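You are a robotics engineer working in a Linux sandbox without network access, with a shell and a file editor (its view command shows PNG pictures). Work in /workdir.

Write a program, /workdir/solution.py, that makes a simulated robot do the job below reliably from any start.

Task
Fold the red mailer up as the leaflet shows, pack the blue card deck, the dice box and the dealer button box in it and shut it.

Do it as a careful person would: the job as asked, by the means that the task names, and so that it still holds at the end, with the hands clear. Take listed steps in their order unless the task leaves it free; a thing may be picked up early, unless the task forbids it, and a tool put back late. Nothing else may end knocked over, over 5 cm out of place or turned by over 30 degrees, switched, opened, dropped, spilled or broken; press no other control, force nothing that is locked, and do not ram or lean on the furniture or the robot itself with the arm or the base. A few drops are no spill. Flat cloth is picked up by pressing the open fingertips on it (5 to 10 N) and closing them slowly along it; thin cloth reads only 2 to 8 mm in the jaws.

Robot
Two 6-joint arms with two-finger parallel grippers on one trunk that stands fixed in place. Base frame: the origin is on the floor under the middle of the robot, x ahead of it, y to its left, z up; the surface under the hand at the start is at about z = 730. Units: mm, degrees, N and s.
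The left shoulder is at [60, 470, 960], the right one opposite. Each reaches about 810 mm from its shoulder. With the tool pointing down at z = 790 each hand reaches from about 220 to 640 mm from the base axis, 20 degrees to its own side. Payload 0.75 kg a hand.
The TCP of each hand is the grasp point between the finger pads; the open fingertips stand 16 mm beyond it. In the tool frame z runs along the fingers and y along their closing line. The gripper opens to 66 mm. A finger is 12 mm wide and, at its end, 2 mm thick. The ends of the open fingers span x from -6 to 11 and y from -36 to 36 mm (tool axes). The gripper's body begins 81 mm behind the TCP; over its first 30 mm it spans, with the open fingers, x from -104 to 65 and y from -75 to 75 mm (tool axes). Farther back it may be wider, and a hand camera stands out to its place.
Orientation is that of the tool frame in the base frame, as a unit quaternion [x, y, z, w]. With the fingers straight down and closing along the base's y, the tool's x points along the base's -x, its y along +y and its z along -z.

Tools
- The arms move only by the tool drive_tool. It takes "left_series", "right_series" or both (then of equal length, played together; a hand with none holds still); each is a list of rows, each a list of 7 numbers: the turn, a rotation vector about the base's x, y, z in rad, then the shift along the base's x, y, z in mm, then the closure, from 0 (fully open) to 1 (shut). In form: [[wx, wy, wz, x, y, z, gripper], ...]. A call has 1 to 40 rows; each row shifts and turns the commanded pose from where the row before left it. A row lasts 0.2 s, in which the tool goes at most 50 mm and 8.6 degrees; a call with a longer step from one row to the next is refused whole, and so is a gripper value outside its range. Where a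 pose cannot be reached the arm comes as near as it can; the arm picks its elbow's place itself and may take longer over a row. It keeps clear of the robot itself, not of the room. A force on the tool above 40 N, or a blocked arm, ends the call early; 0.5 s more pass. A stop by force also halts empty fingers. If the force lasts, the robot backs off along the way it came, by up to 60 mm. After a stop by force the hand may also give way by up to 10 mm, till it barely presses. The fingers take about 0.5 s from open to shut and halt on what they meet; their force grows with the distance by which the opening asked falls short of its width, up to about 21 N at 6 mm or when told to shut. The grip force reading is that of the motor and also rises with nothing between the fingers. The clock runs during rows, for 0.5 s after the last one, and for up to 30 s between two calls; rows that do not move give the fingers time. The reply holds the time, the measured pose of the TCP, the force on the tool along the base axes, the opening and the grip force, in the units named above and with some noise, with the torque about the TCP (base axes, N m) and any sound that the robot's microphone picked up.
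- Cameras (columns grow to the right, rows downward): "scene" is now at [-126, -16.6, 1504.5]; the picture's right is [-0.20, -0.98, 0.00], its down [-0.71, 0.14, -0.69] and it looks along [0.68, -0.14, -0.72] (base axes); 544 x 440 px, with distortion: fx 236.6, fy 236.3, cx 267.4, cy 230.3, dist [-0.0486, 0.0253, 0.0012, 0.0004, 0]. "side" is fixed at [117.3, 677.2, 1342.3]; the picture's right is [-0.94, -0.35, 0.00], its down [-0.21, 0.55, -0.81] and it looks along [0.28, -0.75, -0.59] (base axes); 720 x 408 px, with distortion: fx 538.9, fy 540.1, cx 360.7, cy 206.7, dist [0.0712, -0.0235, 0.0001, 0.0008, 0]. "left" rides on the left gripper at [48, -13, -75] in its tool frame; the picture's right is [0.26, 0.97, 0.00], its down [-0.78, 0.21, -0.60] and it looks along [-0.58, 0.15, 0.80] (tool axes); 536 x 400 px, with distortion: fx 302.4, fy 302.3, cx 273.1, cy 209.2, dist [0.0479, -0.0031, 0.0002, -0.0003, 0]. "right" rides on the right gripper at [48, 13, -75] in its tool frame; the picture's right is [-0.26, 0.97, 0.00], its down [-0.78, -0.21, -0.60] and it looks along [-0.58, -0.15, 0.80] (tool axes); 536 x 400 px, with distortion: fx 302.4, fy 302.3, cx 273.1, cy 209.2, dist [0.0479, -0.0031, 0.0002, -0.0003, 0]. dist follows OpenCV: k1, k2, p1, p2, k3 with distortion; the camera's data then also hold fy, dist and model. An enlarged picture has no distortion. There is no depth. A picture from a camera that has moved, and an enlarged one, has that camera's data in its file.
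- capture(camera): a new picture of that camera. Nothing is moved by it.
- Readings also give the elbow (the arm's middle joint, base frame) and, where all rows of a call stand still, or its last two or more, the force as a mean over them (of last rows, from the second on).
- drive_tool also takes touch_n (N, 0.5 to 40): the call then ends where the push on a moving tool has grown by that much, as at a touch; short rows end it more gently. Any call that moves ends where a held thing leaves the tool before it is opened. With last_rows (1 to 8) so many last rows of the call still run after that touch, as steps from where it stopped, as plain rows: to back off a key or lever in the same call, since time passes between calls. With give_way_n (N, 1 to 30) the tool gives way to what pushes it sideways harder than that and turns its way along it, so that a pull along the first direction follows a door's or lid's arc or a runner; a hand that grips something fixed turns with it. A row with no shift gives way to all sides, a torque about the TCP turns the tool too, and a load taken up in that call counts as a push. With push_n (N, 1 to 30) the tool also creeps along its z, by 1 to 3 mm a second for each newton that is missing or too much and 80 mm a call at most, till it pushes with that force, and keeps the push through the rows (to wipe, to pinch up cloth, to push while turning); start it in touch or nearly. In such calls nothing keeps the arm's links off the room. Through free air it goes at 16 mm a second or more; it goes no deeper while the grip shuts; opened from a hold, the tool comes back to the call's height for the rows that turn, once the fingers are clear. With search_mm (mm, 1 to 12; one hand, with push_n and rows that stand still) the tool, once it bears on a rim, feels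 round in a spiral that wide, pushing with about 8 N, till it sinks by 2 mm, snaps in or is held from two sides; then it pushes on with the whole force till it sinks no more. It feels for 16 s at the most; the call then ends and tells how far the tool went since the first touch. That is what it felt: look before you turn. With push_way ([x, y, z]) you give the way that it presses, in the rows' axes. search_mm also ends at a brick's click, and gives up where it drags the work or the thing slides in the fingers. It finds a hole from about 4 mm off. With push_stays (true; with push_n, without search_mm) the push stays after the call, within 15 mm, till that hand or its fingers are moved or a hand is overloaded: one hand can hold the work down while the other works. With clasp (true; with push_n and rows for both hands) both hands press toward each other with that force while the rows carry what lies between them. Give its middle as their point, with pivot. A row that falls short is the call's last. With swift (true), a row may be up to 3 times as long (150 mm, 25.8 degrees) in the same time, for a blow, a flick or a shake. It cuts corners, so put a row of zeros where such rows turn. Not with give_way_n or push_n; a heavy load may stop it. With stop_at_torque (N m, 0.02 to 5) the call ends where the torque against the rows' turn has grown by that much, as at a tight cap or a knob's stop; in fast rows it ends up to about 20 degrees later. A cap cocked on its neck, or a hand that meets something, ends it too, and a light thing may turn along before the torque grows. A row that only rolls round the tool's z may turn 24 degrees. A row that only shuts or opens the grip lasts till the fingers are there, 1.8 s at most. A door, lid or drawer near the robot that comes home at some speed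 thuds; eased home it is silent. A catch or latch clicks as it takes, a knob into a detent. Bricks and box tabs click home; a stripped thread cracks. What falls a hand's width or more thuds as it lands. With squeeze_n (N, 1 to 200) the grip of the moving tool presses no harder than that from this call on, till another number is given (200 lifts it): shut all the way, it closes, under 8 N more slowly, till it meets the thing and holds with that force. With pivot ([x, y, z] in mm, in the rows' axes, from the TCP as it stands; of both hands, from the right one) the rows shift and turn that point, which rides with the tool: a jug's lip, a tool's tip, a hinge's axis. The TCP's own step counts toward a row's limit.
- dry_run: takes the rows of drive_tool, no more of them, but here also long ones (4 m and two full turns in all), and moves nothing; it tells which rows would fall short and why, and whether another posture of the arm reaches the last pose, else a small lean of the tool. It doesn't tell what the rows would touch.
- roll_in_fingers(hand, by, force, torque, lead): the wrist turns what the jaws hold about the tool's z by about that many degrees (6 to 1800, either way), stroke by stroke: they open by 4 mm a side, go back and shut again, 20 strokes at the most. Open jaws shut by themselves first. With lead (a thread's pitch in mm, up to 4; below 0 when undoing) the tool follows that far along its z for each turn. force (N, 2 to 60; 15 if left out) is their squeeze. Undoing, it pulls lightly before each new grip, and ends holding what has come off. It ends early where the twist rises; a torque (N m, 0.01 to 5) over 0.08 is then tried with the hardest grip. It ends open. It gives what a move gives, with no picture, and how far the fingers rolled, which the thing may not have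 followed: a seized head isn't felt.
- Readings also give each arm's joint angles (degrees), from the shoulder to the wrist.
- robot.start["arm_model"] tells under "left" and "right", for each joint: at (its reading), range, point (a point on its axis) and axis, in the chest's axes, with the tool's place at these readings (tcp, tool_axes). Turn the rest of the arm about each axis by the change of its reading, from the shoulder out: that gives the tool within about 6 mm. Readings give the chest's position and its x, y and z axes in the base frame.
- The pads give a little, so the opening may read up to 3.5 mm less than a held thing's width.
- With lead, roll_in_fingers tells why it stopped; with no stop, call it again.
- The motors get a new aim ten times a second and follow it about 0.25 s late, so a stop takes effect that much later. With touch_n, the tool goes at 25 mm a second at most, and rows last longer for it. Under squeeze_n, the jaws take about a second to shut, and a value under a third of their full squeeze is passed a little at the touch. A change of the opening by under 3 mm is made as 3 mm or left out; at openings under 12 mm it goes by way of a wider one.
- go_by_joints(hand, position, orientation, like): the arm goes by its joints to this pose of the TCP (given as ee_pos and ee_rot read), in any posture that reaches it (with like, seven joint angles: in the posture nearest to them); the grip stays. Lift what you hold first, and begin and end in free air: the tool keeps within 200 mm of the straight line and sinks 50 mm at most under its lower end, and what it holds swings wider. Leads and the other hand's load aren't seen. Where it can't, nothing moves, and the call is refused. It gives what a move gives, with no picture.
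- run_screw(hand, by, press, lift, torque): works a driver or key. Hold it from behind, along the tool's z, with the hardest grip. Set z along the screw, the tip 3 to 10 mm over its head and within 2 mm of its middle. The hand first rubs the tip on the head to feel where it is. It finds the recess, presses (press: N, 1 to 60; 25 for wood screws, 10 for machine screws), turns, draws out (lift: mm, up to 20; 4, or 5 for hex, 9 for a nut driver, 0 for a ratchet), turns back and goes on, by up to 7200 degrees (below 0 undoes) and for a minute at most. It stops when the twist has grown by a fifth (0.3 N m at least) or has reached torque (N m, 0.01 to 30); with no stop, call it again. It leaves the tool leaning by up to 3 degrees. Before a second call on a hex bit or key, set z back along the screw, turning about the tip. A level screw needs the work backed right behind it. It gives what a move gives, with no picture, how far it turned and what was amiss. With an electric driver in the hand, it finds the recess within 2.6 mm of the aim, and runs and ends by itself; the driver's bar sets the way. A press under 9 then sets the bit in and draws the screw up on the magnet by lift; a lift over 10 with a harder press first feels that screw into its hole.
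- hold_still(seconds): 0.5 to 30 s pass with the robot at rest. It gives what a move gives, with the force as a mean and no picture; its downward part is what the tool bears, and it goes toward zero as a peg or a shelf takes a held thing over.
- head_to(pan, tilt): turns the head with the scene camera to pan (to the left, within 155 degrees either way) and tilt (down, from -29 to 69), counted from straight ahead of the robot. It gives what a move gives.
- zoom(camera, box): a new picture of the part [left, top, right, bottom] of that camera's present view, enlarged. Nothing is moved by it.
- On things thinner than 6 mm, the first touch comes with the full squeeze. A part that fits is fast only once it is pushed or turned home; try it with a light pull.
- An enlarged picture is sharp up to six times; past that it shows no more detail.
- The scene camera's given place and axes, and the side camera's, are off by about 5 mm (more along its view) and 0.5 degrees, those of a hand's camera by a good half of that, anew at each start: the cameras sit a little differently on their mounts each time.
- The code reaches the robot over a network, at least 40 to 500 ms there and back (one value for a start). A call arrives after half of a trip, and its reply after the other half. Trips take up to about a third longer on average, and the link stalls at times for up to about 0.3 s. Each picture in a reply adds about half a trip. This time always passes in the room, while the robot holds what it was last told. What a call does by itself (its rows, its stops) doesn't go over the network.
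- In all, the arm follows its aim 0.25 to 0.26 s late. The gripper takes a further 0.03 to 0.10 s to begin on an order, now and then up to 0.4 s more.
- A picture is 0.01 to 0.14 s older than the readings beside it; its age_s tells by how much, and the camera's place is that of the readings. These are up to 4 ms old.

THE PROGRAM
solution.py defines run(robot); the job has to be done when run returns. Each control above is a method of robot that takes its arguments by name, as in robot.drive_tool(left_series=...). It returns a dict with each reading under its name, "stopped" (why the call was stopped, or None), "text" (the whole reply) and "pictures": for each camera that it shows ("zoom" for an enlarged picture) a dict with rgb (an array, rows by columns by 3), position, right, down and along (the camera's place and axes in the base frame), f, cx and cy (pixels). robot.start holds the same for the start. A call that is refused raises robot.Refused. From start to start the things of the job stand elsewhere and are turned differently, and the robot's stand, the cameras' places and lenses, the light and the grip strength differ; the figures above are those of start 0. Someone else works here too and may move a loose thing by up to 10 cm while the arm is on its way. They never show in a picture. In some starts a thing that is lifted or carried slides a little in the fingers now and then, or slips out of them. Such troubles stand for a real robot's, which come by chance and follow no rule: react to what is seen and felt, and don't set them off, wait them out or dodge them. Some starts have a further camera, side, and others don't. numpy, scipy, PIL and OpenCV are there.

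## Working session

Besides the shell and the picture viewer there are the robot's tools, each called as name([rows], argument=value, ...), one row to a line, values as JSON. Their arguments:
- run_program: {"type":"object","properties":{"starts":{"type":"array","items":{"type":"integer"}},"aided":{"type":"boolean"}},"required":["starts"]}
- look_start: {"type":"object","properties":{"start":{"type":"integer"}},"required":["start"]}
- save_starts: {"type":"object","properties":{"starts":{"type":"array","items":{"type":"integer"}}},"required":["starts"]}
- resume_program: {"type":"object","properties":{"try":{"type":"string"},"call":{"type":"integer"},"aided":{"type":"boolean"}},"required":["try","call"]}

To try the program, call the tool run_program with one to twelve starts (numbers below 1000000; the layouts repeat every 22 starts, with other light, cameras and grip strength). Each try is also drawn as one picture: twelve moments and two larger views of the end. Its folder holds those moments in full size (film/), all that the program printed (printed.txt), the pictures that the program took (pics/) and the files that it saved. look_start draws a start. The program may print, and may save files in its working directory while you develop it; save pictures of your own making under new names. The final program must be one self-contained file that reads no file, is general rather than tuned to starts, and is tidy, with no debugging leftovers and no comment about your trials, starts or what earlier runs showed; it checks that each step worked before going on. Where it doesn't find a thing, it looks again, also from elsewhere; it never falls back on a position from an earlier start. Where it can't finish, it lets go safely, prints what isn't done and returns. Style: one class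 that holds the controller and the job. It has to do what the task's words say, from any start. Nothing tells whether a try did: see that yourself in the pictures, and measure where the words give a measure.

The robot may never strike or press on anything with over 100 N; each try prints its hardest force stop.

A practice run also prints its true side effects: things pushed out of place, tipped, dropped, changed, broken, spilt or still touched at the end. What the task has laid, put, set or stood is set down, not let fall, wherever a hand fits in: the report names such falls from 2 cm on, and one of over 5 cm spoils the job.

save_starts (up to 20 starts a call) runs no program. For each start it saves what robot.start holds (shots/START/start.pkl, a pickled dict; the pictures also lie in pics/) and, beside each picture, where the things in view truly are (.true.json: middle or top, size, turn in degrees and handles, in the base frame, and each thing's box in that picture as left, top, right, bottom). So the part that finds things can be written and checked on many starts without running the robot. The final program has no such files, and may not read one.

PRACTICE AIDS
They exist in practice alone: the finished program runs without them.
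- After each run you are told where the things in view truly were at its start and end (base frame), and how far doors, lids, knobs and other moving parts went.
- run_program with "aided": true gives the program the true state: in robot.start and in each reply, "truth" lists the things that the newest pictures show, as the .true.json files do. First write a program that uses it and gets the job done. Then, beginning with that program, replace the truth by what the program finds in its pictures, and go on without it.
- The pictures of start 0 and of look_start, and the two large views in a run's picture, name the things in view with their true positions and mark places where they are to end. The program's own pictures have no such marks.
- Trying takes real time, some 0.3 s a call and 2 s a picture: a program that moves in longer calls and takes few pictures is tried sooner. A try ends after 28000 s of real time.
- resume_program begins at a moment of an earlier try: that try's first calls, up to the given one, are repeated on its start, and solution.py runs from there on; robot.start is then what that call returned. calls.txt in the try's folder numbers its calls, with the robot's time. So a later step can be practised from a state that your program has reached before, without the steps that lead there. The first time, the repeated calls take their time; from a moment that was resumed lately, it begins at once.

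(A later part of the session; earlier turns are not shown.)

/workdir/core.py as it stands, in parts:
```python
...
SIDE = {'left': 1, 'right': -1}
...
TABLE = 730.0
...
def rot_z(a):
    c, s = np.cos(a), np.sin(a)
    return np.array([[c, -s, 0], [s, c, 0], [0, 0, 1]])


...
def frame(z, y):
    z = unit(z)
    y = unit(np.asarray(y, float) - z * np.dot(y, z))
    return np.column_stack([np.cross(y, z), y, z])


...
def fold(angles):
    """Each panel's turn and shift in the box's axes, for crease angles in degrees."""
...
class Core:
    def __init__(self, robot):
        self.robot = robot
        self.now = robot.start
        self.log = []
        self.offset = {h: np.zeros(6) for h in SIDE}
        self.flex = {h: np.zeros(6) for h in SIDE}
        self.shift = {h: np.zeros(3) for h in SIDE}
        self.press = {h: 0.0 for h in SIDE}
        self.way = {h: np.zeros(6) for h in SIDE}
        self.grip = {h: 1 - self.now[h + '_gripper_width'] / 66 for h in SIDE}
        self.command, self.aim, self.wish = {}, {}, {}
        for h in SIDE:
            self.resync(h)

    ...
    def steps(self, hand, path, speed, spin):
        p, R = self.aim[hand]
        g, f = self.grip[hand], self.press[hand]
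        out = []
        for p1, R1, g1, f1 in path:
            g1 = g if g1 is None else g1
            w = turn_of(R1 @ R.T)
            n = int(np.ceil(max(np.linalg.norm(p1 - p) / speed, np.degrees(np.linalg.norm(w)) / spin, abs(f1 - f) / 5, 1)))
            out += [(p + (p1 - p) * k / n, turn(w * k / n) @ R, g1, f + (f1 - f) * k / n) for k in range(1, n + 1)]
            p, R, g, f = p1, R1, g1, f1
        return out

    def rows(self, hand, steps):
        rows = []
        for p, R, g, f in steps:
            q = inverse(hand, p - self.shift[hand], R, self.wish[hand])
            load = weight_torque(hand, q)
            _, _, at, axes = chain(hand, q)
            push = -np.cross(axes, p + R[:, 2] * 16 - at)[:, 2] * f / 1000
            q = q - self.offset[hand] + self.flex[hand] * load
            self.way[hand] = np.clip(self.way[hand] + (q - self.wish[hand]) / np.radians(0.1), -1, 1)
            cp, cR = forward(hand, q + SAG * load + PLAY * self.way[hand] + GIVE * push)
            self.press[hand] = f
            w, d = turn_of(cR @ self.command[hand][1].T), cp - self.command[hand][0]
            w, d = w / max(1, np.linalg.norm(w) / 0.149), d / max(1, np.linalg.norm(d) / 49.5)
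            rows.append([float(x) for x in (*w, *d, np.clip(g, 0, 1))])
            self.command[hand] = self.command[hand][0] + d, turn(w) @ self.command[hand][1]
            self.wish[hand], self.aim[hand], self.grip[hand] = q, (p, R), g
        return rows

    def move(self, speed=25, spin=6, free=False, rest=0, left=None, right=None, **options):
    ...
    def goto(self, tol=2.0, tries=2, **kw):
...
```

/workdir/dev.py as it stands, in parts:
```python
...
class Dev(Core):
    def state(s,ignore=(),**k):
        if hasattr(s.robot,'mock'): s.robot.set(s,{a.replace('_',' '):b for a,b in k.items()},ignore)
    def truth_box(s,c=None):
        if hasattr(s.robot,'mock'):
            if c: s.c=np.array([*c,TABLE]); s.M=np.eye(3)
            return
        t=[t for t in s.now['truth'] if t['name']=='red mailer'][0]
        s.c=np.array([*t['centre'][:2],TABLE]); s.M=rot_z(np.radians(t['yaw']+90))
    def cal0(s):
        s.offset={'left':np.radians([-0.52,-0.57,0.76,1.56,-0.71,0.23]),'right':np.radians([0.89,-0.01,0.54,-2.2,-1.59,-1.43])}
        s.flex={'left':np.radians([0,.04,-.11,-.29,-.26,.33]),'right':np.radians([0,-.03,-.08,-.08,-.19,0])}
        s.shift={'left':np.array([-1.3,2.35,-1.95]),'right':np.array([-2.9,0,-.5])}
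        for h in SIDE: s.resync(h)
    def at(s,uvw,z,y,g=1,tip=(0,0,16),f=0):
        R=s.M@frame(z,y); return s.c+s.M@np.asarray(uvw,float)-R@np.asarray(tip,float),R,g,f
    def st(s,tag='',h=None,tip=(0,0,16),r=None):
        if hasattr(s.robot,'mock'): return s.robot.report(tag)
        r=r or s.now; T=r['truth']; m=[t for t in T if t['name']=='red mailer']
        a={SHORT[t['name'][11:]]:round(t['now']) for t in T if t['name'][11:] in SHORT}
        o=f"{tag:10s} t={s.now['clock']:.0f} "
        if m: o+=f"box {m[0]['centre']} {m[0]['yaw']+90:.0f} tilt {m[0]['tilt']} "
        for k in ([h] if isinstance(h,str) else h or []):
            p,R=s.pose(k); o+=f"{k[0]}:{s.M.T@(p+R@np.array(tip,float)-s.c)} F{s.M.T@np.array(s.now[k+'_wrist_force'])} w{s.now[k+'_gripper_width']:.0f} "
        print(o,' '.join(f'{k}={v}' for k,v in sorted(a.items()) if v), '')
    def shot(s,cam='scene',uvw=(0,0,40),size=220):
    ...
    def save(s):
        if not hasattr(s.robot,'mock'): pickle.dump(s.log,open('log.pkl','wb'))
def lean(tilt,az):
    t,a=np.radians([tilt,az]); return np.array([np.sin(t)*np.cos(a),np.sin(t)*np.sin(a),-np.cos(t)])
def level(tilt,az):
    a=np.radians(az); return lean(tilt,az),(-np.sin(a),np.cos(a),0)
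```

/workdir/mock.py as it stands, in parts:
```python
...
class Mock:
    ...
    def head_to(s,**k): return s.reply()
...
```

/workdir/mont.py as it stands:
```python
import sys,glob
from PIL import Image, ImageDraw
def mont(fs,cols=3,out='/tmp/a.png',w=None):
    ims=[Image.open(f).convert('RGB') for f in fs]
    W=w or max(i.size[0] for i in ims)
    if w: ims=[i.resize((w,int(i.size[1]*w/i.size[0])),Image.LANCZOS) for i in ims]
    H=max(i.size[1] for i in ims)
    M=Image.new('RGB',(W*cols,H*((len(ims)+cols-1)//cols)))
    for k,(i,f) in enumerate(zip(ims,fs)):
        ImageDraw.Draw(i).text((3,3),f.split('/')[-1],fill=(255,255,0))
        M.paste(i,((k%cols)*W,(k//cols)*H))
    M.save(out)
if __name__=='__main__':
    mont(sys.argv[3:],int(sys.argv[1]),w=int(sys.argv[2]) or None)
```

run_program(starts=[0], aided=true)

```text
start 0: the program crashed; ended at 10 s after 5 calls; force stops 0; side effects: mo box is still touched; picture: runs/009_start0/film.png
truly, at the start (base frame, mm): red mailer middle [312.0, -46.0, 731.0], turned -83.0 degrees; blue card deck middle [551.0, 270.0, 739.0], turned -101.0 degrees; red mailer inside top [316.0, -45.0, 733.0], turned -83.0 degrees; dice box middle [527.0, -207.0, 739.0], turned 27.0 degrees; dealer button box middle [532.0, -305.0, 738.0], turned 78.0 degrees; red mailer left back ear middle [388.0, 86.0, 731.0], turned to 0.0 degrees (shut 90.0, open 0.0); red mailer left outer wall middle [295.0, 86.0, 731.0], turned to -0.0 degrees (shut 90.0, open 0.0); red mailer left wall top middle [291.0, 123.0, 731.0], turned to 0.0 degrees (shut 90.0, open 0.0); red mailer left inner wall middle [286.0, 159.0, 731.0], turned to 0.0 degrees (shut 90.0, open 0.0); red mailer back wall middle [404.0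, -34.0, 731.0], turned to -0.0 degrees (shut 90.0, open 0.0); red mailer left front ear middle [206.0, 63.0, 731.0], turned to -0.0 degrees (shut 90.0, open 0.0); red mailer left lid wing middle [481.0, 89.0, 731.0], turned to 0.0 degrees (shut 90.0, open 0.0); red mailer right inner wall middle [338.0, -251.0, 731.0], turned to 0.0 degrees (shut 90.0, open 0.0); red mailer right wall top middle [333.0, -214.0, 731.0], turned to 0.0 degrees (shut 90.0, open 0.0); red mailer right back ear middle [418.0, -154.0, 731.0], turned to 0.0 degrees (shut 90.0, open 0.0); red mailer right outer wall middle [329.0, -177.0, 731.0], turned to -0.0 degrees (shut 90.0, open 0.0)
truly, at the end (base frame, mm): red mailer middle [312.0, -46.0, 731.0], turned -83.0 degrees; blue card deck middle [551.0, 270.0, 739.0], turned -101.0 degrees; red mailer inside top [316.0, -45.0, 733.0], turned -83.0 degrees; dice box middle [527.0, -207.0, 739.0], turned 27.0 degrees; dealer button box middle [532.0, -305.0, 738.0], turned 78.0 degrees; red mailer left outer wall middle [295.0, 86.0, 731.0], turned to 0.0 degrees (shut 90.0, open 0.0); red mailer front wall middle [220.0, -57.0, 731.0], turned to 0.0 degrees (shut 90.0, open 0.0); red mailer left front ear middle [206.0, 63.0, 731.0], turned to 0.0 degrees (shut 90.0, open 0.0); red mailer back wall middle [405.0, -34.0, 731.0], turned to -0.0 degrees (shut 90.0, open 0.0); red mailer left wall top middle [291.0, 123.0, 732.0], turned to -0.0 degrees (shut 90.0, open 0.0); red mailer left back ear middle [388.0, 86.0, 731.0], turned to 0.0 degrees (shut 90.0, open 0.0); red mailer left inner wall middle [286.0, 159.0, 732.0], turned to -0.0 degrees (shut 90.0, open 0.0); red mailer right outer wall middle [329.0, -177.0, 731.0], turned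 to 0.0 degrees (shut 90.0, open 0.0); red mailer right front ear middle [236.0, -177.0, 732.0], turned to 0.0 degrees (shut 90.0, open 0.0); red mailer right back ear middle [418.0, -154.0, 732.0], turned to 0.0 degrees (shut 90.0, open 0.0); red mailer lid middle [495.0, -22.0, 732.0], turned to -0.0 degrees (shut 90.0, open 0.0)
truly, parts that move: red mailer left back ear turns from 90 (shut) to 0 (open) degrees: 0 at the start, 0 to 0 on the way, 0 at the end; red mailer left outer wall turns from 90 (shut) to 0 (open) degrees: -0 at the start, -0 to -0 on the way, 0 at the end; red mailer left wall top turns from 90 (shut) to 0 (open) degrees: 0 at the start, 0 to 0 on the way, -0 at the end; red mailer left inner wall turns from 90 (shut) to 0 (open) degrees: 0 at the start, 0 to 0 on the way, -0 at the end; red mailer back wall turns from 90 (shut) to 0 (open) degrees: -0 at the start, -0 to -0 on the way, -0 at the end; red mailer left front ear turns from 90 (shut) to 0 (open) degrees: -0 at the start, -0 to -0 on the way, 0 at the end; red mailer left lid wing turns from 90 (shut) to 0 (open) degrees: 0 at the start, 0 to 0 on the way, 0 at the end; red mailer right inner wall turns from 90 (shut) to 0 (open) degrees: 0 at the start, 0 to 0 on the way, 0 at the end
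Traceback (most recent call last):
  File "solution.py", line 281, in run
    drag(s,'left',(305,0),(-15,40))
    ~~~~^^^^^^^^^^^^^^^^^^^^^^^^^^^
  File "solution.py", line 275, in drag
    s.move(**{h:[A(4),A(3,10)]},speed=5); s.st('hold',h)
                                          ~~~~^^^^^^^^^^
  File "solution.py", line 243, in st
    if hasattr(s.robot,'mock'): return s.robot.report(tag)
                                       ~~~~~~~~~~~~~~^^^^^
TypeError: Robot.__getattr__.<locals>.call() takes 0 positional arguments but 1 was given
```

```bash
cd /workdir && sed -i "s/hasattr(s.robot,'mock')/(type(s.robot).__name__=='Mock')/g" dev.py && cat core.py dev.py e5.py > solution.py && python3 mock.py | tail -2
```

```text
90         l[63,38,97,-3,33,10] r[34,42,95,73,57,-5] 
rel        l[63,38,97,-3,33,10] r[22,43,96,67,63,-10] 
```

run_program(starts=[0], aided=true)

```text
start 0: the program ran to its end; ended at 51 s after 32 calls; force stops 0; side effects: mo box is still touched; picture: runs/010_start0/film.png
truly, at the start (base frame, mm): red mailer middle [312.0, -46.0, 731.0], turned -83.0 degrees; blue card deck middle [551.0, 270.0, 739.0], turned -101.0 degrees; red mailer inside top [316.0, -45.0, 733.0], turned -83.0 degrees; dice box middle [527.0, -207.0, 739.0], turned 27.0 degrees; dealer button box middle [532.0, -305.0, 738.0], turned 78.0 degrees; red mailer left back ear middle [388.0, 86.0, 731.0], turned to 0.0 degrees (shut 90.0, open 0.0); red mailer left outer wall middle [295.0, 86.0, 731.0], turned to -0.0 degrees (shut 90.0, open 0.0); red mailer left wall top middle [291.0, 123.0, 731.0], turned to 0.0 degrees (shut 90.0, open 0.0); red mailer left inner wall middle [286.0, 159.0, 731.0], turned to 0.0 degrees (shut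 90.0, open 0.0); red mailer back wall middle [404.0, -34.0, 731.0], turned to -0.0 degrees (shut 90.0, open 0.0); red mailer left front ear middle [206.0, 63.0, 731.0], turned to -0.0 degrees (shut 90.0, open 0.0); red mailer left lid wing middle [481.0, 89.0, 731.0], turned to 0.0 degrees (shut 90.0, open 0.0); red mailer right inner wall middle [338.0, -251.0, 731.0], turned to 0.0 degrees (shut 90.0, open 0.0); red mailer right wall top middle [333.0, -214.0, 731.0], turned to 0.0 degrees (shut 90.0, open 0.0); red mailer right back ear middle [418.0, -154.0, 731.0], turned to 0.0 degrees (shut 90.0, open 0.0); red mailer right outer wall middle [329.0, -177.0, 731.0], turned to -0.0 degrees (shut 90.0, open 0.0)
truly, at the end (base frame, mm): red mailer middle [309.0, -13.0, 731.0], turned -85.0 degrees; blue card deck middle [551.0, 270.0, 739.0], turned -101.0 degrees; red mailer inside top [313.0, -13.0, 733.0], turned -85.0 degrees; dice box middle [527.0, -207.0, 739.0], turned 27.0 degrees; dealer button box middle [532.0, -305.0, 738.0], turned 78.0 degrees; red mailer right back ear middle [411.0, -126.0, 732.0], turned to 0.0 degrees (shut 90.0, open 0.0); red mailer left outer wall middle [297.0, 119.0, 732.0], turned to 0.0 degrees (shut 90.0, open 0.0); red mailer front wall middle [216.0, -21.0, 732.0], turned to 0.1 degrees (shut 90.0, open 0.0); red mailer left front ear middle [206.0, 99.0, 732.0], turned to 0.0 degrees (shut 90.0, open 0.0); red mailer right lid wing middle [503.0, -108.0, 732.0], turned to 0.0 degrees (shut 90.0, open 0.0); red mailer left wall top middle [293.0, 156.0, 732.0], turned to -0.0 degrees (shut 90.0, open 0.0); red mailer back wall middle [401.0, -5.0, 731.0], turned to -0.0 degrees (shut 90.0, open 0.0); red mailer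 right wall top middle [324.0, -182.0, 732.0], turned to 0.0 degrees (shut 90.0, open 0.0); red mailer left back ear middle [389.0, 116.0, 732.0], turned to 0.0 degrees (shut 90.0, open 0.0); red mailer right outer wall middle [321.0, -145.0, 731.0], turned to -0.0 degrees (shut 90.0, open 0.0); red mailer right inner wall middle [327.0, -219.0, 732.0], turned to 0.0 degrees (shut 90.0, open 0.0)
truly, parts that move: red mailer left back ear turns from 90 (shut) to 0 (open) degrees: 0 at the start, 0 to 0 on the way, 0 at the end; red mailer left outer wall turns from 90 (shut) to 0 (open) degrees: -0 at the start, -0 to -0 on the way, 0 at the end; red mailer left wall top turns from 90 (shut) to 0 (open) degrees: 0 at the start, 0 to 0 on the way, -0 at the end; red mailer left inner wall turns from 90 (shut) to 0 (open) degrees: 0 at the start, 0 to 0 on the way, -0 at the end; red mailer back wall turns from 90 (shut) to 0 (open) degrees: -0 at the start, -0 to -0 on the way, -0 at the end; red mailer left front ear turns from 90 (shut) to 0 (open) degrees: -0 at the start, -0 to -0 on the way, 0 at the end; red mailer left lid wing turns from 90 (shut) to 0 (open) degrees: 0 at the start, 0 to 0 on the way, 0 at the end; red mailer right inner wall turns from 90 (shut) to 0 (open) degrees: 0 at the start, 0 to 0 on the way, 0 at the end
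hold       t=10 box [312.0, -46.0, 731.0] 7 tilt 0 l:[-13.6  37.9   2.8] F[-2.8  4.3 13.2] w66   
drag       t=12 box [306.0, -19.0, 731.0] 4 tilt 0 l:[-16.3  35.1   3.3] F[  2.8 -10.1   2.5] w66   
above      t=19 box [306.0, -18.0, 731.0] 4 tilt 0 r:[ 100.  -163.9   12.7] F[-1.3 -0.3 -5.4] w46   
in         t=22 box [306.0, -17.0, 731.0] 4 tilt 0 r:[ 107.7 -153.2    1.8] F[ -7.9 -11.4  11.6] w46   
30         t=25 box [308.0, -16.0, 731.0] 4 tilt 0 r:[  99.8 -137.5   26.3] F[-0.5 -0.8 -5.1] w46  RBE=1 
under      t=28 box [308.0, -15.0, 731.0] 4 tilt 0 r:[ 106.5 -119.8    5. ] F[-6.8 -4.8  5.3] w46   
under      t=31 box [308.0, -15.0, 731.0] 5 tilt 0 r:[ 114.7 -105.5    3.7] F[-8.4 -8.3 10.8] w45   
under      t=34 box [309.0, -14.0, 731.0] 5 tilt 0 r:[120.4 -87.7   3.5] F[-8.  -8.3  9.9] w46   
15         t=36 box [309.0, -13.0, 731.0] 5 tilt 0 r:[111.4 -71.5  15.7] F[-9.6 -3.5  4.3] w46   
30         t=37 box [309.0, -13.0, 731.0] 5 tilt 0 r:[103.  -70.8  25.1] F[10.9  3.6 -6.4] w46   
45         t=40 box [309.0, -13.0, 731.0] 5 tilt 0 r:[ 96.5 -70.1  35.5] F[10.2  4.2 -7.1] w46   
60         t=41 box [309.0, -13.0, 731.0] 5 tilt 0 r:[ 86.8 -69.8  44.1] F[10.7  3.4 -6. ] w46   
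75         t=43 box [309.0, -13.0, 731.0] 5 tilt 0 r:[ 75.1 -69.   51.5] F[10.6  4.8 -5.7] w46   
90         t=45 box [309.0, -13.0, 731.0] 5 tilt 0 r:[ 62.3 -71.   53.4] F[ 9.8  3.9 -6. ] w46   
rel        t=50 box [309.0, -13.0, 731.0] 5 tilt 0 r:[ 101.8 -150.    42.6] F[-7.9 -1.5  2.9] w46
```

```bash
cd /workdir && ls runs/010_start0/pics runs/010_start0/film && python3 mont.py 3 536 $(ls runs/010_start0/pics/*right*.png | tail -4) $(ls runs/010_start0/pics/*zoom*.png | head -2)
```

```text
runs/010_start0/film:
00_0s.png
01_5s.png
02_12s.png
03_19s.png
04_25s.png
05_31s.png
06_31s.png
07_37s.png
08_38s.png
09_43s.png
10_50s.png
11_51s.png

runs/010_start0/pics:
000_left.json
000_left.png
000_right.json
000_right.png
000_scene.json
000_scene.png
000_side.json
000_side.png
018_right.json
018_right.png
020_right.json
020_right.png
023_right.json
023_right.png
025_right.json
025_right.png
029_scene.json
029_scene.png
030_zoom.json
030_zoom.png
033_zoom.json
033_zoom.png
037_zoom.json
037_zoom.png
040_zoom.json
040_zoom.png
```

View /tmp/a.png

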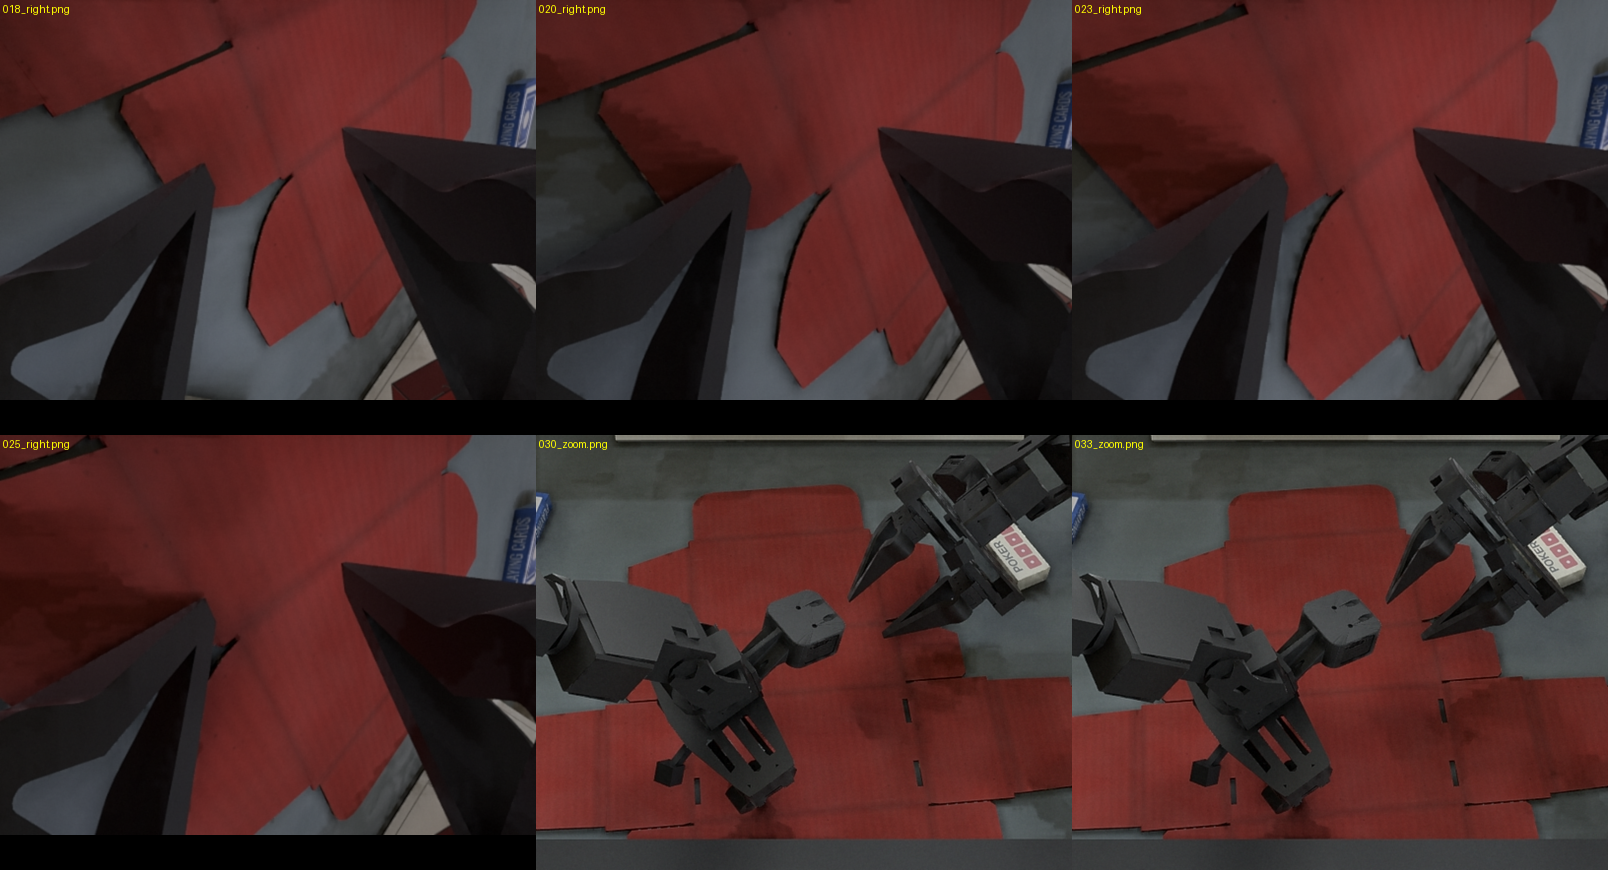

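```bash
cd /workdir && python3 - <<'E'
import re
s=open('core.py').read()
s=s.replace("self.press = {h: 0.0 for h in SIDE}","self.press = {h: np.zeros(3) for h in SIDE}")
s=s.replace("""            g1 = g if g1 is None else g1
""","""            g1 = g if g1 is None else g1
            f1 = np.array([0.0, 0.0, -f1]) if np.isscalar(f1) else np.asarray(f1, float)
""")
s=s.replace("abs(f1 - f) / 5","np.linalg.norm(f1 - f) / 5")
s=s.replace("push = -np.cross(axes, p + R[:, 2] * 16 - at)[:, 2] * f / 1000","push = np.cross(axes, p + R[:, 2] * 16 - at) @ f / 1000")
open('core.py','w').write(s)
s=open('dev.py').read()
s=s.replace("R=s.M@frame(z,y); return s.c+s.M@np.asarray(uvw,float)-R@np.asarray(tip,float),R,g,f","R=s.M@frame(z,y); return s.c+s.M@np.asarray(uvw,float)-R@np.asarray(tip,float),R,g,(f if np.isscalar(f) else s.M@np.asarray(f,float))")
s=s.replace("round(t['now'])","round(t['now'],1)")
open('dev.py','w').write(s)
E
cat > e6.py <<'E'
def arc(hinge,a,r,sg=1,off=0):
    a=np.radians(a); return hinge+sg*(r*np.cos(a)+off*np.sin(a)), 1.5+r*np.sin(a)-off*np.cos(a)
def hold(s,h,uv,f=15,o=None):
    o=o or level(12,-55*SIDE[h]); A=lambda w,f=0:s.at((*uv,w),*o,g=0,f=f)
    s.goto(**{h:[A(100)]}); s.goto(**{h:[A(15)]})
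    s.move(**{h:[A(4),A(3,f)]},speed=5); s.st('hold',h)
def trial(s,h,u,hinge,r,tilt,push,down,g=0,angs=(2,4,7,10),az=90):
    sg=SIDE[h]; z=lean(tilt,-sg*az); y=(0,1,0); tip=(0,sg*33*(1-g),16)
    A=lambda v,w,f=0:s.at((u,v,w),z,y,g,tip,f)
    e=hinge+sg*r; print('--- tilt',tilt,'push',push,'down',down)
    s.goto(**{h:[A(e+sg*8,30)]}); s.goto(**{h:[A(e+sg*7,8)]})
    s.move(**{h:[A(e+sg*6,1),A(e+sg*6,1,down)]},speed=3); s.st('down',h,tip)
    s.move(**{h:[A(e,1,down),A(e-sg*1,1,(0,-sg*push,-down))]},speed=2,rest=1); s.st('in',h,tip)
    for a in angs:
        v,w=arc(hinge,a,r-1,sg); t=np.radians(a)
        s.move(**{h:[A(v,w,(0,-sg*push*np.cos(t),-push*np.sin(t)))]},speed=1.5); s.st(f'{a}',h,tip)
    s.move(**{h:[A(e+sg*10,w+3)]},speed=3); s.st('rel',h,tip); s.truth_box()
def run(robot):
    s=Dev(robot); s.cal0(); s.truth_box((312,-46)); robot.head_to(pan=0,tilt=58)
    s.move(right=[s.at((90,-250,200),lean(0,90),(0,1,0),0.3)])
    hold(s,'left',(15,40)); s.shot('right')
    for tilt,push,down in((45,4,3),(45,8,3),(25,4,3),(25,8,3),(10,4,3),(10,8,3),(55,6,6)):
        trial(s,'right',88,-95,56,tilt,push,down)
    s.save()
E
cat core.py dev.py e6.py > solution.py && python3 mock.py | grep = 
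```

```text
down       l[61,47,80,-2,42,8] r[38,36,101,13,38,28] hands=36
in         l[61,47,80,-2,42,8] r[38,36,100,13,38,29] hands=31
2          l[61,47,80,-2,42,8] r[38,36,100,13,38,29] hands=30
4          l[61,47,80,-2,42,8] r[38,36,100,13,39,29] hands=30
7          l[61,47,80,-2,42,8] r[38,35,100,12,39,29] hands=29
10         l[61,47,80,-2,42,8] r[38,35,100,12,40,29] hands=29
rel        l[61,47,80,-2,42,8] r[37,34,102,13,39,28] hands=31
down       l[61,47,80,-2,42,8] r[38,36,101,13,38,28] hands=36
in         l[61,47,80,-2,42,8] r[38,36,100,13,38,29] hands=31
2          l[61,47,80,-2,42,8] r[38,36,100,13,38,29] hands=30
4          l[61,47,80,-2,42,8] r[38,36,100,13,39,29] hands=30
7          l[61,47,80,-2,42,8] r[38,35,100,12,39,29] hands=29
10         l[61,47,80,-2,42,8] r[38,35,100,12,40,29] hands=29
rel        l[61,47,80,-2,42,8] r[37,34,102,13,39,28] hands=31
down       l[61,47,80,-2,42,8] r[18,39,117,90,51,-60] r:rail-table=21
in         l[61,47,80,-2,42,8] r[19,39,117,90,51,-60] r:rail-table=21
2          l[61,47,80,-2,42,8] r[19,39,117,90,51,-59] r:rail-table=22
4          l[61,47,80,-2,42,8] r[19,38,117,90,51,-59] r:rail-table=24
```

run_program(starts=[0], aided=true)

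```text
start 0: the program ran to its end; ended at 122 s after 83 calls; force stops 0; side effects: mo box is still touched; picture: runs/011_start0/film.png
truly, at the start (base frame, mm): red mailer middle [312.0, -46.0, 731.0], turned -83.0 degrees; blue card deck middle [551.0, 270.0, 739.0], turned -101.0 degrees; red mailer inside top [316.0, -45.0, 733.0], turned -83.0 degrees; dice box middle [527.0, -207.0, 739.0], turned 27.0 degrees; dealer button box middle [532.0, -305.0, 738.0], turned 78.0 degrees; red mailer left back ear middle [388.0, 86.0, 731.0], turned to 0.0 degrees (shut 90.0, open 0.0); red mailer left outer wall middle [295.0, 86.0, 731.0], turned to -0.0 degrees (shut 90.0, open 0.0); red mailer left wall top middle [291.0, 123.0, 731.0], turned to 0.0 degrees (shut 90.0, open 0.0); red mailer left inner wall middle [286.0, 159.0, 731.0], turned to 0.0 degrees (shut 90.0, open 0.0); red mailer back wall middle [404.0, -34.0, 731.0], turned to -0.0 degrees (shut 90.0, open 0.0); red mailer left front ear middle [206.0, 63.0, 731.0], turned to -0.0 degrees (shut 90.0, open 0.0); red mailer left lid wing middle [481.0, 89.0, 731.0], turned to 0.0 degrees (shut 90.0, open 0.0); red mailer right inner wall middle [338.0, -251.0, 731.0], turned to 0.0 degrees (shut 90.0, open 0.0); red mailer right wall top middle [333.0, -214.0, 731.0], turned to 0.0 degrees (shut 90.0, open 0.0); red mailer right back ear middle [418.0, -154.0, 731.0], turned to 0.0 degrees (shut 90.0, open 0.0); red mailer right outer wall middle [329.0, -177.0, 731.0], turned to -0.0 degrees (shut 90.0, open 0.0)
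truly, at the end (base frame, mm): red mailer middle [313.0, -45.0, 731.0], turned -81.0 degrees; blue card deck middle [551.0, 270.0, 739.0], turned -101.0 degrees; red mailer inside top [317.0, -44.0, 733.0], turned -81.0 degrees; dice box middle [527.0, -207.0, 739.0], turned 27.0 degrees; dealer button box middle [532.0, -305.0, 738.0], turned 78.0 degrees; red mailer right back ear middle [422.0, -151.0, 732.0], turned to 0.9 degrees (shut 90.0, open 0.0); red mailer back wall middle [406.0, -31.0, 731.0], turned to 0.0 degrees (shut 90.0, open 0.0); red mailer left outer wall middle [294.0, 86.0, 732.0], turned to 0.0 degrees (shut 90.0, open 0.0); red mailer right wall top middle [339.0, -213.0, 732.0], turned to -0.0 degrees (shut 90.0, open 0.0); red mailer right outer wall middle [333.0, -176.0, 732.0], turned to 0.0 degrees (shut 90.0, open 0.0); red mailer right inner wall middle [344.0, -249.0, 732.0], turned to -0.0 degrees (shut 90.0, open 0.0); red mailer left back ear middle [386.0, 89.0, 731.0], turned to 0.0 degrees (shut 90.0, open 0.0); red mailer front wall middle [222.0, -58.0, 731.0], turned to 0.0 degrees (shut 90.0, open 0.0); red mailer right lid wing middle [513.0, -128.0, 732.0], turned to -0.0 degrees (shut 90.0, open 0.0); red mailer left wall top middle [288.0, 123.0, 732.0], turned to -0.0 degrees (shut 90.0, open 0.0); red mailer left front ear middle [205.0, 62.0, 732.0], turned to 0.0 degrees (shut 90.0, open 0.0)
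truly, parts that move: red mailer left back ear turns from 90 (shut) to 0 (open) degrees: 0 at the start, 0 to 0 on the way, 0 at the end; red mailer left outer wall turns from 90 (shut) to 0 (open) degrees: -0 at the start, -0 to -0 on the way, 0 at the end; red mailer left wall top turns from 90 (shut) to 0 (open) degrees: 0 at the start, 0 to 0 on the way, -0 at the end; red mailer left inner wall turns from 90 (shut) to 0 (open) degrees: 0 at the start, 0 to 0 on the way, -0 at the end; red mailer back wall turns from 90 (shut) to 0 (open) degrees: -0 at the start, -0 to -0 on the way, 0 at the end; red mailer left front ear turns from 90 (shut) to 0 (open) degrees: -0 at the start, -0 to -0 on the way, 0 at the end; red mailer left lid wing turns from 90 (shut) to 0 (open) degrees: 0 at the start, 0 to 0 on the way, 0 at the end; red mailer right inner wall turns from 90 (shut) to 0 (open) degrees: 0 at the start, 0 to 0 on the way, -0 at the end
 box [313.0, -45.0, 731.0] 8 tilt 0 r:[  90.9 -149.3    9.7] F[ 7.5 -4.  -7.2] w66  RBE=9.7 
rel        t=71 box [313.0, -45.0, 731.0] 8 tilt 0 r:[  85.4 -160.7   11.4] F[ 7.9  5.  -6. ] w66   
--- tilt 10 push 4 down 3
down       t=80 box [313.0, -45.0, 731.0] 8 tilt 0 r:[  90.6 -156.3   -0.1] F[-2.6 -2.   2.8] w66   
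in         t=82 box [313.0, -45.0, 731.0] 8 tilt 0 r:[  89.2 -149.7    0.1] F[-9.2 -9.1  5.4] w66   
2          t=84 box [313.0, -45.0, 731.0] 8 tilt 0 r:[  89.3 -149.9    2.9] F[ 3.  -2.2 -7.3] w66  RBE=2.7 
4          t=85 box [313.0, -45.0, 731.0] 8 tilt 0 r:[  89.7 -149.9    4.5] F[ 1.9 -2.4 -6.3] w66  RBE=4.2 
7          t=86 box [313.0, -45.0, 731.0] 8 tilt 0 r:[  89.6 -148.9    6.9] F[ 6.  -0.7 -6.9] w66  RBE=7.1 
10         t=88 box [313.0, -45.0, 731.0] 8 tilt 0 r:[  89.9 -148.8    9.3] F[ 4.4 -0.8 -6.8] w66  RBE=9.7 
rel        t=90 box [313.0, -45.0, 731.0] 8 tilt 0 r:[  87.  -160.2   12.7] F[ 9.3  5.5 -4.6] w66   
--- tilt 10 push 8 down 3
down       t=96 box [313.0, -45.0, 731.0] 8 tilt 0 r:[  90.1 -155.     0.6] F[-2.9 -2.9  2.8] w66   
in         t=98 box [313.0, -45.0, 731.0] 8 tilt 0 r:[  87.8 -149.4    0.1] F[ -7.7 -10.4   2.8] w66   
2          t=99 box [313.0, -45.0, 731.0] 8 tilt 0 r:[  88.9 -149.1    3.3] F[-0.5 -7.4 -5.6] w66  RBE=2.6 
4          t=101 box [313.0, -45.0, 731.0] 8 tilt 0 r:[  88.6 -149.4    4.9] F[ 2.2 -5.2 -6.7] w66  RBE=5.0 
7          t=102 box [313.0, -45.0, 731.0] 8 tilt 0 r:[  89.1 -148.2    9.8] F[ 6.2 -3.  -5.9] w66  RBE=10.3 
10         t=103 box [313.0, -45.0, 731.0] 9 tilt 0 r:[  89.3 -147.3   12.2] F[ 5.6 -3.1 -7.1] w66  RBE=12.8 
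rel        t=105 box [313.0, -45.0, 731.0] 9 tilt 0 r:[  88.4 -159.8   14.7] F[ 8.1  5.  -5.3] w66   
--- tilt 55 push 6 down 6
down       t=113 box [313.0, -45.0, 731.0] 9 tilt 0 r:[  86.2 -156.7    1.6] F[-6.4 -3.   9.3] w65   
in         t=115 box [313.0, -45.0, 731.0] 9 tilt 0 r:[  88.3 -151.4    1. ] F[-4.9 -7.8 11.1] w65   
2          t=116 box [313.0, -45.0, 731.0] 9 tilt 0 r:[  87.8 -150.2    3.2] F[ 7.  -2.3 -7.6] w66  RBE=0.3 
4          t=118 box [313.0, -45.0, 731.0] 9 tilt 0 r:[  87.6 -150.1    7. ] F[11.1 -3.6 -6.8] w66  RBE=3.7 
7          t=119 box [313.0, -45.0, 731.0] 9 tilt 0 r:[  76.9 -137.     8.8] F[ 6.3  1.1 -7.5] w66  RBE=0.9 
10         t=120 box [313.0, -45.0, 731.0] 9 tilt 0 r:[  77.3 -136.9   11.4] F[ 8.4  0.6 -7.2] w66  RBE=0.9 
rel        t=122 box [313.0, -45.0, 731.0] 9 tilt 0 r:[  83.1 -159.2   13.1] F[ 4.   1.1 -7.1] w66  RBE=0.9
```

```bash
cd /workdir && sed 's/box.*tilt 0//' runs/011_start0/printed.txt | head -34
```

```text
hold       t=9  l:[16.3 41.4  2.4] F[ 1.6  0.5 17.4] w66   
--- tilt 45 push 4 down 3
down       t=19  r:[  89.8 -158.7    1.4] F[-9.6 -4.6 10.3] w65   
in         t=21  r:[  92.8 -156.5    1.4] F[-4.1 -9.6  7.3] w65   
2          t=22  r:[  88.5 -147.7    3.9] F[ 5.  -2.3 -5.7] w66   
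4          t=23  r:[  84.8 -142.2    6.6] F[ 6.9  1.4 -7. ] w66   
7          t=24  r:[  82.8 -142.3    7.7] F[ 7.   2.2 -7. ] w66   
10         t=26  r:[  82.  -142.4   10.5] F[ 7.6  1.4 -8.1] w66   
rel        t=28  r:[  87.4 -161.7   13.5] F[ 5.5  1.6 -6.2] w66   
--- tilt 45 push 8 down 3
down       t=33  r:[  91.1 -156.1    1.8] F[-6.4 -2.1  7.1] w65   
in         t=35  r:[  88.4 -149.2    1.3] F[-3.9 -7.2  5.8] w66  RBE=0.1 
2          t=36  r:[  88.3 -148.4    4.2] F[ 8.  -3.7 -6.6] w66  RBE=1.3 
4          t=38  r:[  88.5 -148.3    5.6] F[ 4.7 -3.5 -5.7] w66  RBE=3.0 
7          t=39  r:[  79.6 -137.7    9. ] F[ 7.6  1.8 -7.7] w66  RBE=0.5 
10         t=40  r:[  77.  -135.4    9.9] F[ 6.6  1.9 -7.2] w66  RBE=0.5 
rel        t=42  r:[  86.  -162.9   12.1] F[ 6.2  3.5 -5.8] w66  RBE=0.5 
--- tilt 25 push 4 down 3
down       t=48  r:[  86.5 -158.5    0.5] F[-2.1 -1.9  4.9] w66  RBE=0.5 
in         t=50  r:[  85.5 -150.4    0.4] F[-8.2 -7.4  5.5] w66  RBE=0.1 
2          t=51  r:[  86.3 -149.6    5.5] F[ 5.5 -2.  -7.1] w66  RBE=4.9 
4          t=52  r:[  86.2 -149.     7.9] F[ 3.8 -2.4 -6.1] w66  RBE=7.1 
7          t=53  r:[  83.6 -143.4   11.7] F[ 1.  -0.4 -6.5] w66   
10         t=55  r:[  83.4 -142.2   14. ] F[-0.3 -0.4 -5.5] w66   
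rel        t=56  r:[  85.  -162.2   15.6] F[ 7.8  4.2 -5.6] w66   
--- tilt 25 push 8 down 3
down       t=62  r:[  88.4 -155.9    0.8] F[-9.8 -5.  10.2] w66   
in         t=64  r:[  89.  -151.     0.6] F[ -6.5 -10.4   8.4] w66   
2          t=65  r:[  89.9 -150.8    1.3] F[ 8.6 -3.8 -5.5] w66  RBE=0.6 
4          t=66  r:[  90.  -150.1    3.7] F[ 9.8 -3.2 -5.8] w66  RBE=3.0 
7          t=68  r:[  90.7 -149.6    6.2] F[ 8.  -3.2 -6.8] w66  RBE=6.1 
10         t=69  r:[  90.9 -149.3    9.7] F[ 7.5 -4.  -7.2] w66  RBE=9.7 
rel        t=71  r:[  85.4 -160.7   11.4] F[ 7.9  5.  -6. ] w66   
--- tilt 10 push 4 down 3
```

```bash
cd /workdir
python3 - <<'E'
s=open('/workdir/dev.py').read()
s=s.replace("    def st(s,tag","""    def spot(s,panel,angles,pt):
        R,p=fold(angles)[panel]; return R@np.asarray(pt,float)+p
    def on(s,panel,angles,pt,z,y,g=1,tip=(0,0,16),f=0):
        R,p=fold(angles)[panel]; return s.at(R@np.asarray(pt,float)+p,R@np.asarray(z,float),R@np.asarray(y,float),g,tip,f)
    def st(s,tag""")
s+='''
def hold(s,h,uv,f=15,o=None,high=100):
    o=o or level(12,-55*SIDE[h]); A=lambda w,f=0:s.at((*uv,w),*o,g=0,f=f)
    s.goto(**{h:[A(high)]}); s.goto(**{h:[A(15)]})
    s.move(**{h:[A(4),A(3,f)]},speed=5); s.st('hold',h)
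def edge_lift(s,h,panel,pt,out,to,tilt=8,push=5,down=3,ysign=1,angles={},hinge=None,steps=(15,30),high=40):
    """pt: point on the edge (flat coords); out: outward direction; tool y = ysign*inward"""
    hinge=hinge or panel; out=np.array([*out,0.]); t=np.radians(tilt)
    z=-out*np.sin(t)-[0,0,np.cos(t)]; y=-out*ysign; tip=(0,-33*ysign,16); e=np.array([*pt,0.])
    A=lambda p,f=0:s.at(p,z,y,0,tip,f); up=np.array([0,0,1.])
    s.goto(**{h:[A(e+out*7+up*high)]}); s.goto(**{h:[A(e+out*7+up*8)]})
    s.move(**{h:[A(e+out*6+up*.5),A(e+out*6+up*.5,down),A(e+up*.5,down),A(e-out+up*.5,-out*push-up*down)]},speed=2.5,rest=1); s.st('in',h,tip)
    a0=0
    for a1 in (*steps,to):
        path=[]
        for a in np.linspace(a0,a1,4)[1:]:
            R,p=fold({**angles,hinge:a})[panel]; path.append(A(R@(e-out-up)+p,-R@out*push))
        s.move(**{h:path},speed=2.5); s.st(f'lift{a1}',h,tip); a0=a1
    q=R@(e+out*8)+p
    s.move(**{h:[A(q),A([*(e+out*9)[:2],q[2]])]},speed=6); s.st('rel',h,tip)
'''
open('/workdir/dev.py','w').write(s)
E
cat > e7.py <<'E'
def drag(s,h,c,uv,f=15,n=4):
    o=level(12,-55*SIDE[h]); hold(s,h,uv,f)
    c0=s.c.copy(); a0=np.arctan2(s.M[1,0],s.M[0,0])
    for k in np.linspace(0,1,n+1)[1:]:
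        s.c=c0+(np.array([*c,TABLE])-c0)*k; s.M=rot_z(a0*(1-k))
        s.move(**{h:[s.at((*uv,3),*o,g=0,f=f)]},speed=5,spin=2); s.st('drag',h)
    s.move(**{h:[s.at((*uv,40),*o,g=0)]},speed=8); s.truth_box(c)
def run(robot):
    s=Dev(robot); s.cal0(); s.truth_box((312,-46)); robot.head_to(pan=0,tilt=58)
    s.move(right=[s.at((90,-250,200),lean(0,90),(0,1,0),0.3)])
    drag(s,'left',(310,0),(30,20))
    hold(s,'left',(0,200),15,(lean(15,-90),(1,0,0)),high=40); s.truth_box(); s.state()
    edge_lift(s,'right','right wing',(195,-145),(0,-1),45); s.truth_box(); s.shot('right')
    W='right wing'; z,y=(0,1,0),(0,0,1)
    def P(w,back=0,lid=0,v=-112,off=0,g=1):
        return s.on(W,{W:w,'back':back,'lid':lid},(192,v,off),z,y,g,(0,-33*(1-g),16))
    s.state(right_wing=20,ignore=[W])
    g=.5; tip=(0,-33*(1-g),16)
    A=lambda v,w:s.at((192,v,w),lean(40,90),(0,1,0),g,tip)
    s.goto(right=[A(-158,40)]); s.goto(right=[A(-155,8)])
    s.move(right=[A(-122,8),P(50,off=-1.5,g=g)],speed=4); s.st('fork','right',tip); s.shot('right')
    s.move(right=[P(50,off=-1.5,g=k) for k in(.6,.7,.8,.9)]+[P(50,g=1)],rest=3); s.st('pinch','right'); s.shot('right')
    a0=0
    for a1 in(20,45,70,90,110,130,150):
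        s.move(right=[P(np.interp(a,[0,30,90,150],[50,40,5,-25]),a) for a in np.linspace(a0,a1,5)[1:]],speed=12,spin=5); s.st(f'{a1}','right'); a0=a1
        if a1 in(45,90,150): s.shot('scene',(60,0,60),300)
    s.move(right=[P(np.interp(a,[90,150],[0,-25]),a) for a in np.linspace(150,85,8)[1:]],speed=12,spin=5); s.st('back','right')
    s.move(right=[P(0,85,off=-15,g=.5),P(0,85,v=-180,off=-15,g=.5)],speed=10); s.st('out','right'); s.shot('scene',(60,0,60),300)
    s.save()
E
cat core.py dev.py e7.py > solution.py && python3 mock.py
```

```text
hold       l[61,51,71,-2,46,7] r[27,8,102,0,70,27] 
drag       l[60,49,75,-2,44,6] r[27,8,102,0,70,27] 
drag       l[60,47,78,-1,42,6] r[27,8,102,0,70,27] 
drag       l[59,46,82,-1,41,5] r[27,8,102,0,70,27] 
drag       l[58,44,85,-1,39,4] r[27,8,102,0,70,27] 
hold       l[41,26,125,32,22,-78] r[27,8,102,0,70,27] l:q5=22
in         l[41,26,125,32,22,-78] r[36,56,59,7,60,33] 
lift15     l[41,26,125,32,22,-78] r[37,55,59,7,62,33] 
lift30     l[41,26,125,32,22,-78] r[37,54,57,7,64,34] 
lift45     l[41,26,125,32,22,-78] r[38,54,54,7,66,35] 
rel        l[41,26,125,32,22,-78] r[36,50,62,7,64,33] 
fork       l[41,26,125,32,22,-78] r[28,49,79,54,45,-9] 
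pinch      l[41,26,125,32,22,-78] r[27,50,80,55,44,-12] 
20         l[41,26,125,32,22,-78] r[29,38,100,89,32,-57] 
45         l[41,26,125,32,22,-78] r[29,34,117,130,47,-116] 
70         l[41,26,125,32,22,-78] r[28,37,124,130,71,-146] 
90         l[41,26,125,32,22,-78] r[26,40,124,120,82,-166] 
110        l[41,26,125,32,22,-78] r[27,40,125,111,83,174] r:lim6=-4 r:jump=-358
130        l[41,26,125,32,22,-78] r[29,37,127,104,76,156] r:lim6=3
150        l[41,26,125,32,22,-78] r[34,34,131,104,64,138] 
back       l[41,26,125,32,22,-78] r[24,42,118,113,82,-156] r:lim6=-4 r:jump=-357
out        l[41,26,125,32,22,-78] r[13,40,123,103,86,-158] 
```

```bash
cd /workdir && python3 - <<'E'
s=open('e7.py').read()
s=s.replace("z,y=(0,1,0),(0,0,1)","z,y=(-.15,1,0),(0,0,-1)").replace("-33*(1-g)","33*(1-g)").replace("lean(40,90),(0,1,0),g,tip)","*(fold({W:50})[W][0]@np.array(k) for k in(z,y)),g,tip)")
s=s.replace("(0,-1),45);","(0,-1),45,ysign=-1);").replace("s.at((90,-250,200),lean(0,90),(0,1,0),0.3)])","s.at((90,-250,200),lean(0,90),(0,1,0),0.3),s.at((90,-250,200),lean(0,90),(1,0,0),0.3),s.at((90,-250,200),lean(0,90),(0.3,-1,0),0.3)],spin=8)")
s=s.replace("(lean(15,-90),(1,0,0))","(lean(10,-120),(1,0,0))")
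open('e7.py','w').write(s)
E
cat core.py dev.py e7.py > solution.py && python3 mock.py; python3 -c "
import pickle;s=pickle.load(open('shots/0/start.pkl','rb'));print([j['range'] for j in s['arm_model']['right']['joints']] if 'joints' in s['arm_model']['right'] else s['arm_model']['right'])"
```

```text
hold       l[61,51,71,-2,46,7] r[27,8,102,0,-70,10] r:lim6=-1 r:jump=-173
drag       l[60,49,75,-2,44,6] r[27,8,102,0,-70,10] 
drag       l[60,47,78,-1,42,6] r[27,8,102,0,-70,10] 
drag       l[59,46,82,-1,41,5] r[27,8,102,0,-70,10] 
drag       l[58,44,85,-1,39,4] r[27,8,102,0,-70,10] 
hold       l[41,28,119,18,33,-64] r[27,8,102,0,-70,10] 
in         l[41,28,119,18,33,-64] r[36,56,59,-173,-60,33] r:jump=-179 r:lim4=-4
lift15     l[41,28,119,18,33,-64] r[37,55,59,-173,-62,33] r:lim4=2
lift30     l[41,28,119,18,33,-64] r[37,54,57,-173,-64,34] r:lim4=2
lift45     l[41,28,119,18,33,-64] r[38,54,54,-173,-66,35] r:lim4=2
rel        l[41,28,119,18,33,-64] r[36,50,62,-173,-64,33] r:lim4=2
fork       l[41,28,119,18,33,-64] r[27,55,68,-131,-57,-4] 
pinch      l[41,28,119,18,33,-64] r[26,55,70,-130,-57,-6] 
20         l[41,28,119,18,33,-64] r[27,41,93,-110,-39,-39] 
45         l[41,28,119,18,33,-64] r[28,32,113,-69,-42,-100] 
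70         l[41,28,119,18,33,-64] r[27,32,123,-58,-61,-139] 
90         l[41,28,119,18,33,-64] r[27,34,126,-63,-71,-161] 
110        l[41,28,119,18,33,-64] r[28,33,129,-68,-73,177] r:lim6=-5 r:jump=-357
130        l[41,28,119,18,33,-64] r[31,31,132,-70,-67,156] r:lim6=1
150        l[41,28,119,18,33,-64] r[38,29,136,-65,-57,134] 
back       l[41,28,119,18,33,-64] r[24,36,118,-72,-72,-151] r:lim6=-5 r:jump=-357
out        l[41,28,119,18,33,-64] r[13,34,124,-81,-77,-153] 
{'at': [27.14, 12.51, 0.0, 86.35, 0.04, 82.33, 26.9], 'range': [[-175.0, 175.0], [-104.0, 70.0], [0.0, 0.0], [2.0, 178.0], [-175.0, 175.0], [-105.0, 126.0], [-175.0, 175.0]], 'point': [[60.0, -470.0, -48.0], [60.0, -470.0, 0.0], [60.0, -470.0, 0.0], [169.6, -413.8, 280.0], [345.4, -323.7, 249.2], [433.4, -278.6, 233.8], [431.4, -279.6, 129.1]], 'axis': [[0.0, 0.0, 1.0], [-0.4561, 0.8899, 0.0], [0.0, 0.0, 0.0], [-0.4561, 0.8899, 0.0], [0.8793, 0.4507, -0.154], [-0.456, 0.89, 0.0007], [-0.0187, -0.0088, -0.9998]], 'slides': [False, False, False, False, False, False, False], 'tcp': [429.7, -280.4, 34.1], 'tool_axes': [[-0.9998, -0.0031, 0.018], [-0.0033, 1.0, -0.0088], [-0.0179, -0.0088, -0.9998]]}
```

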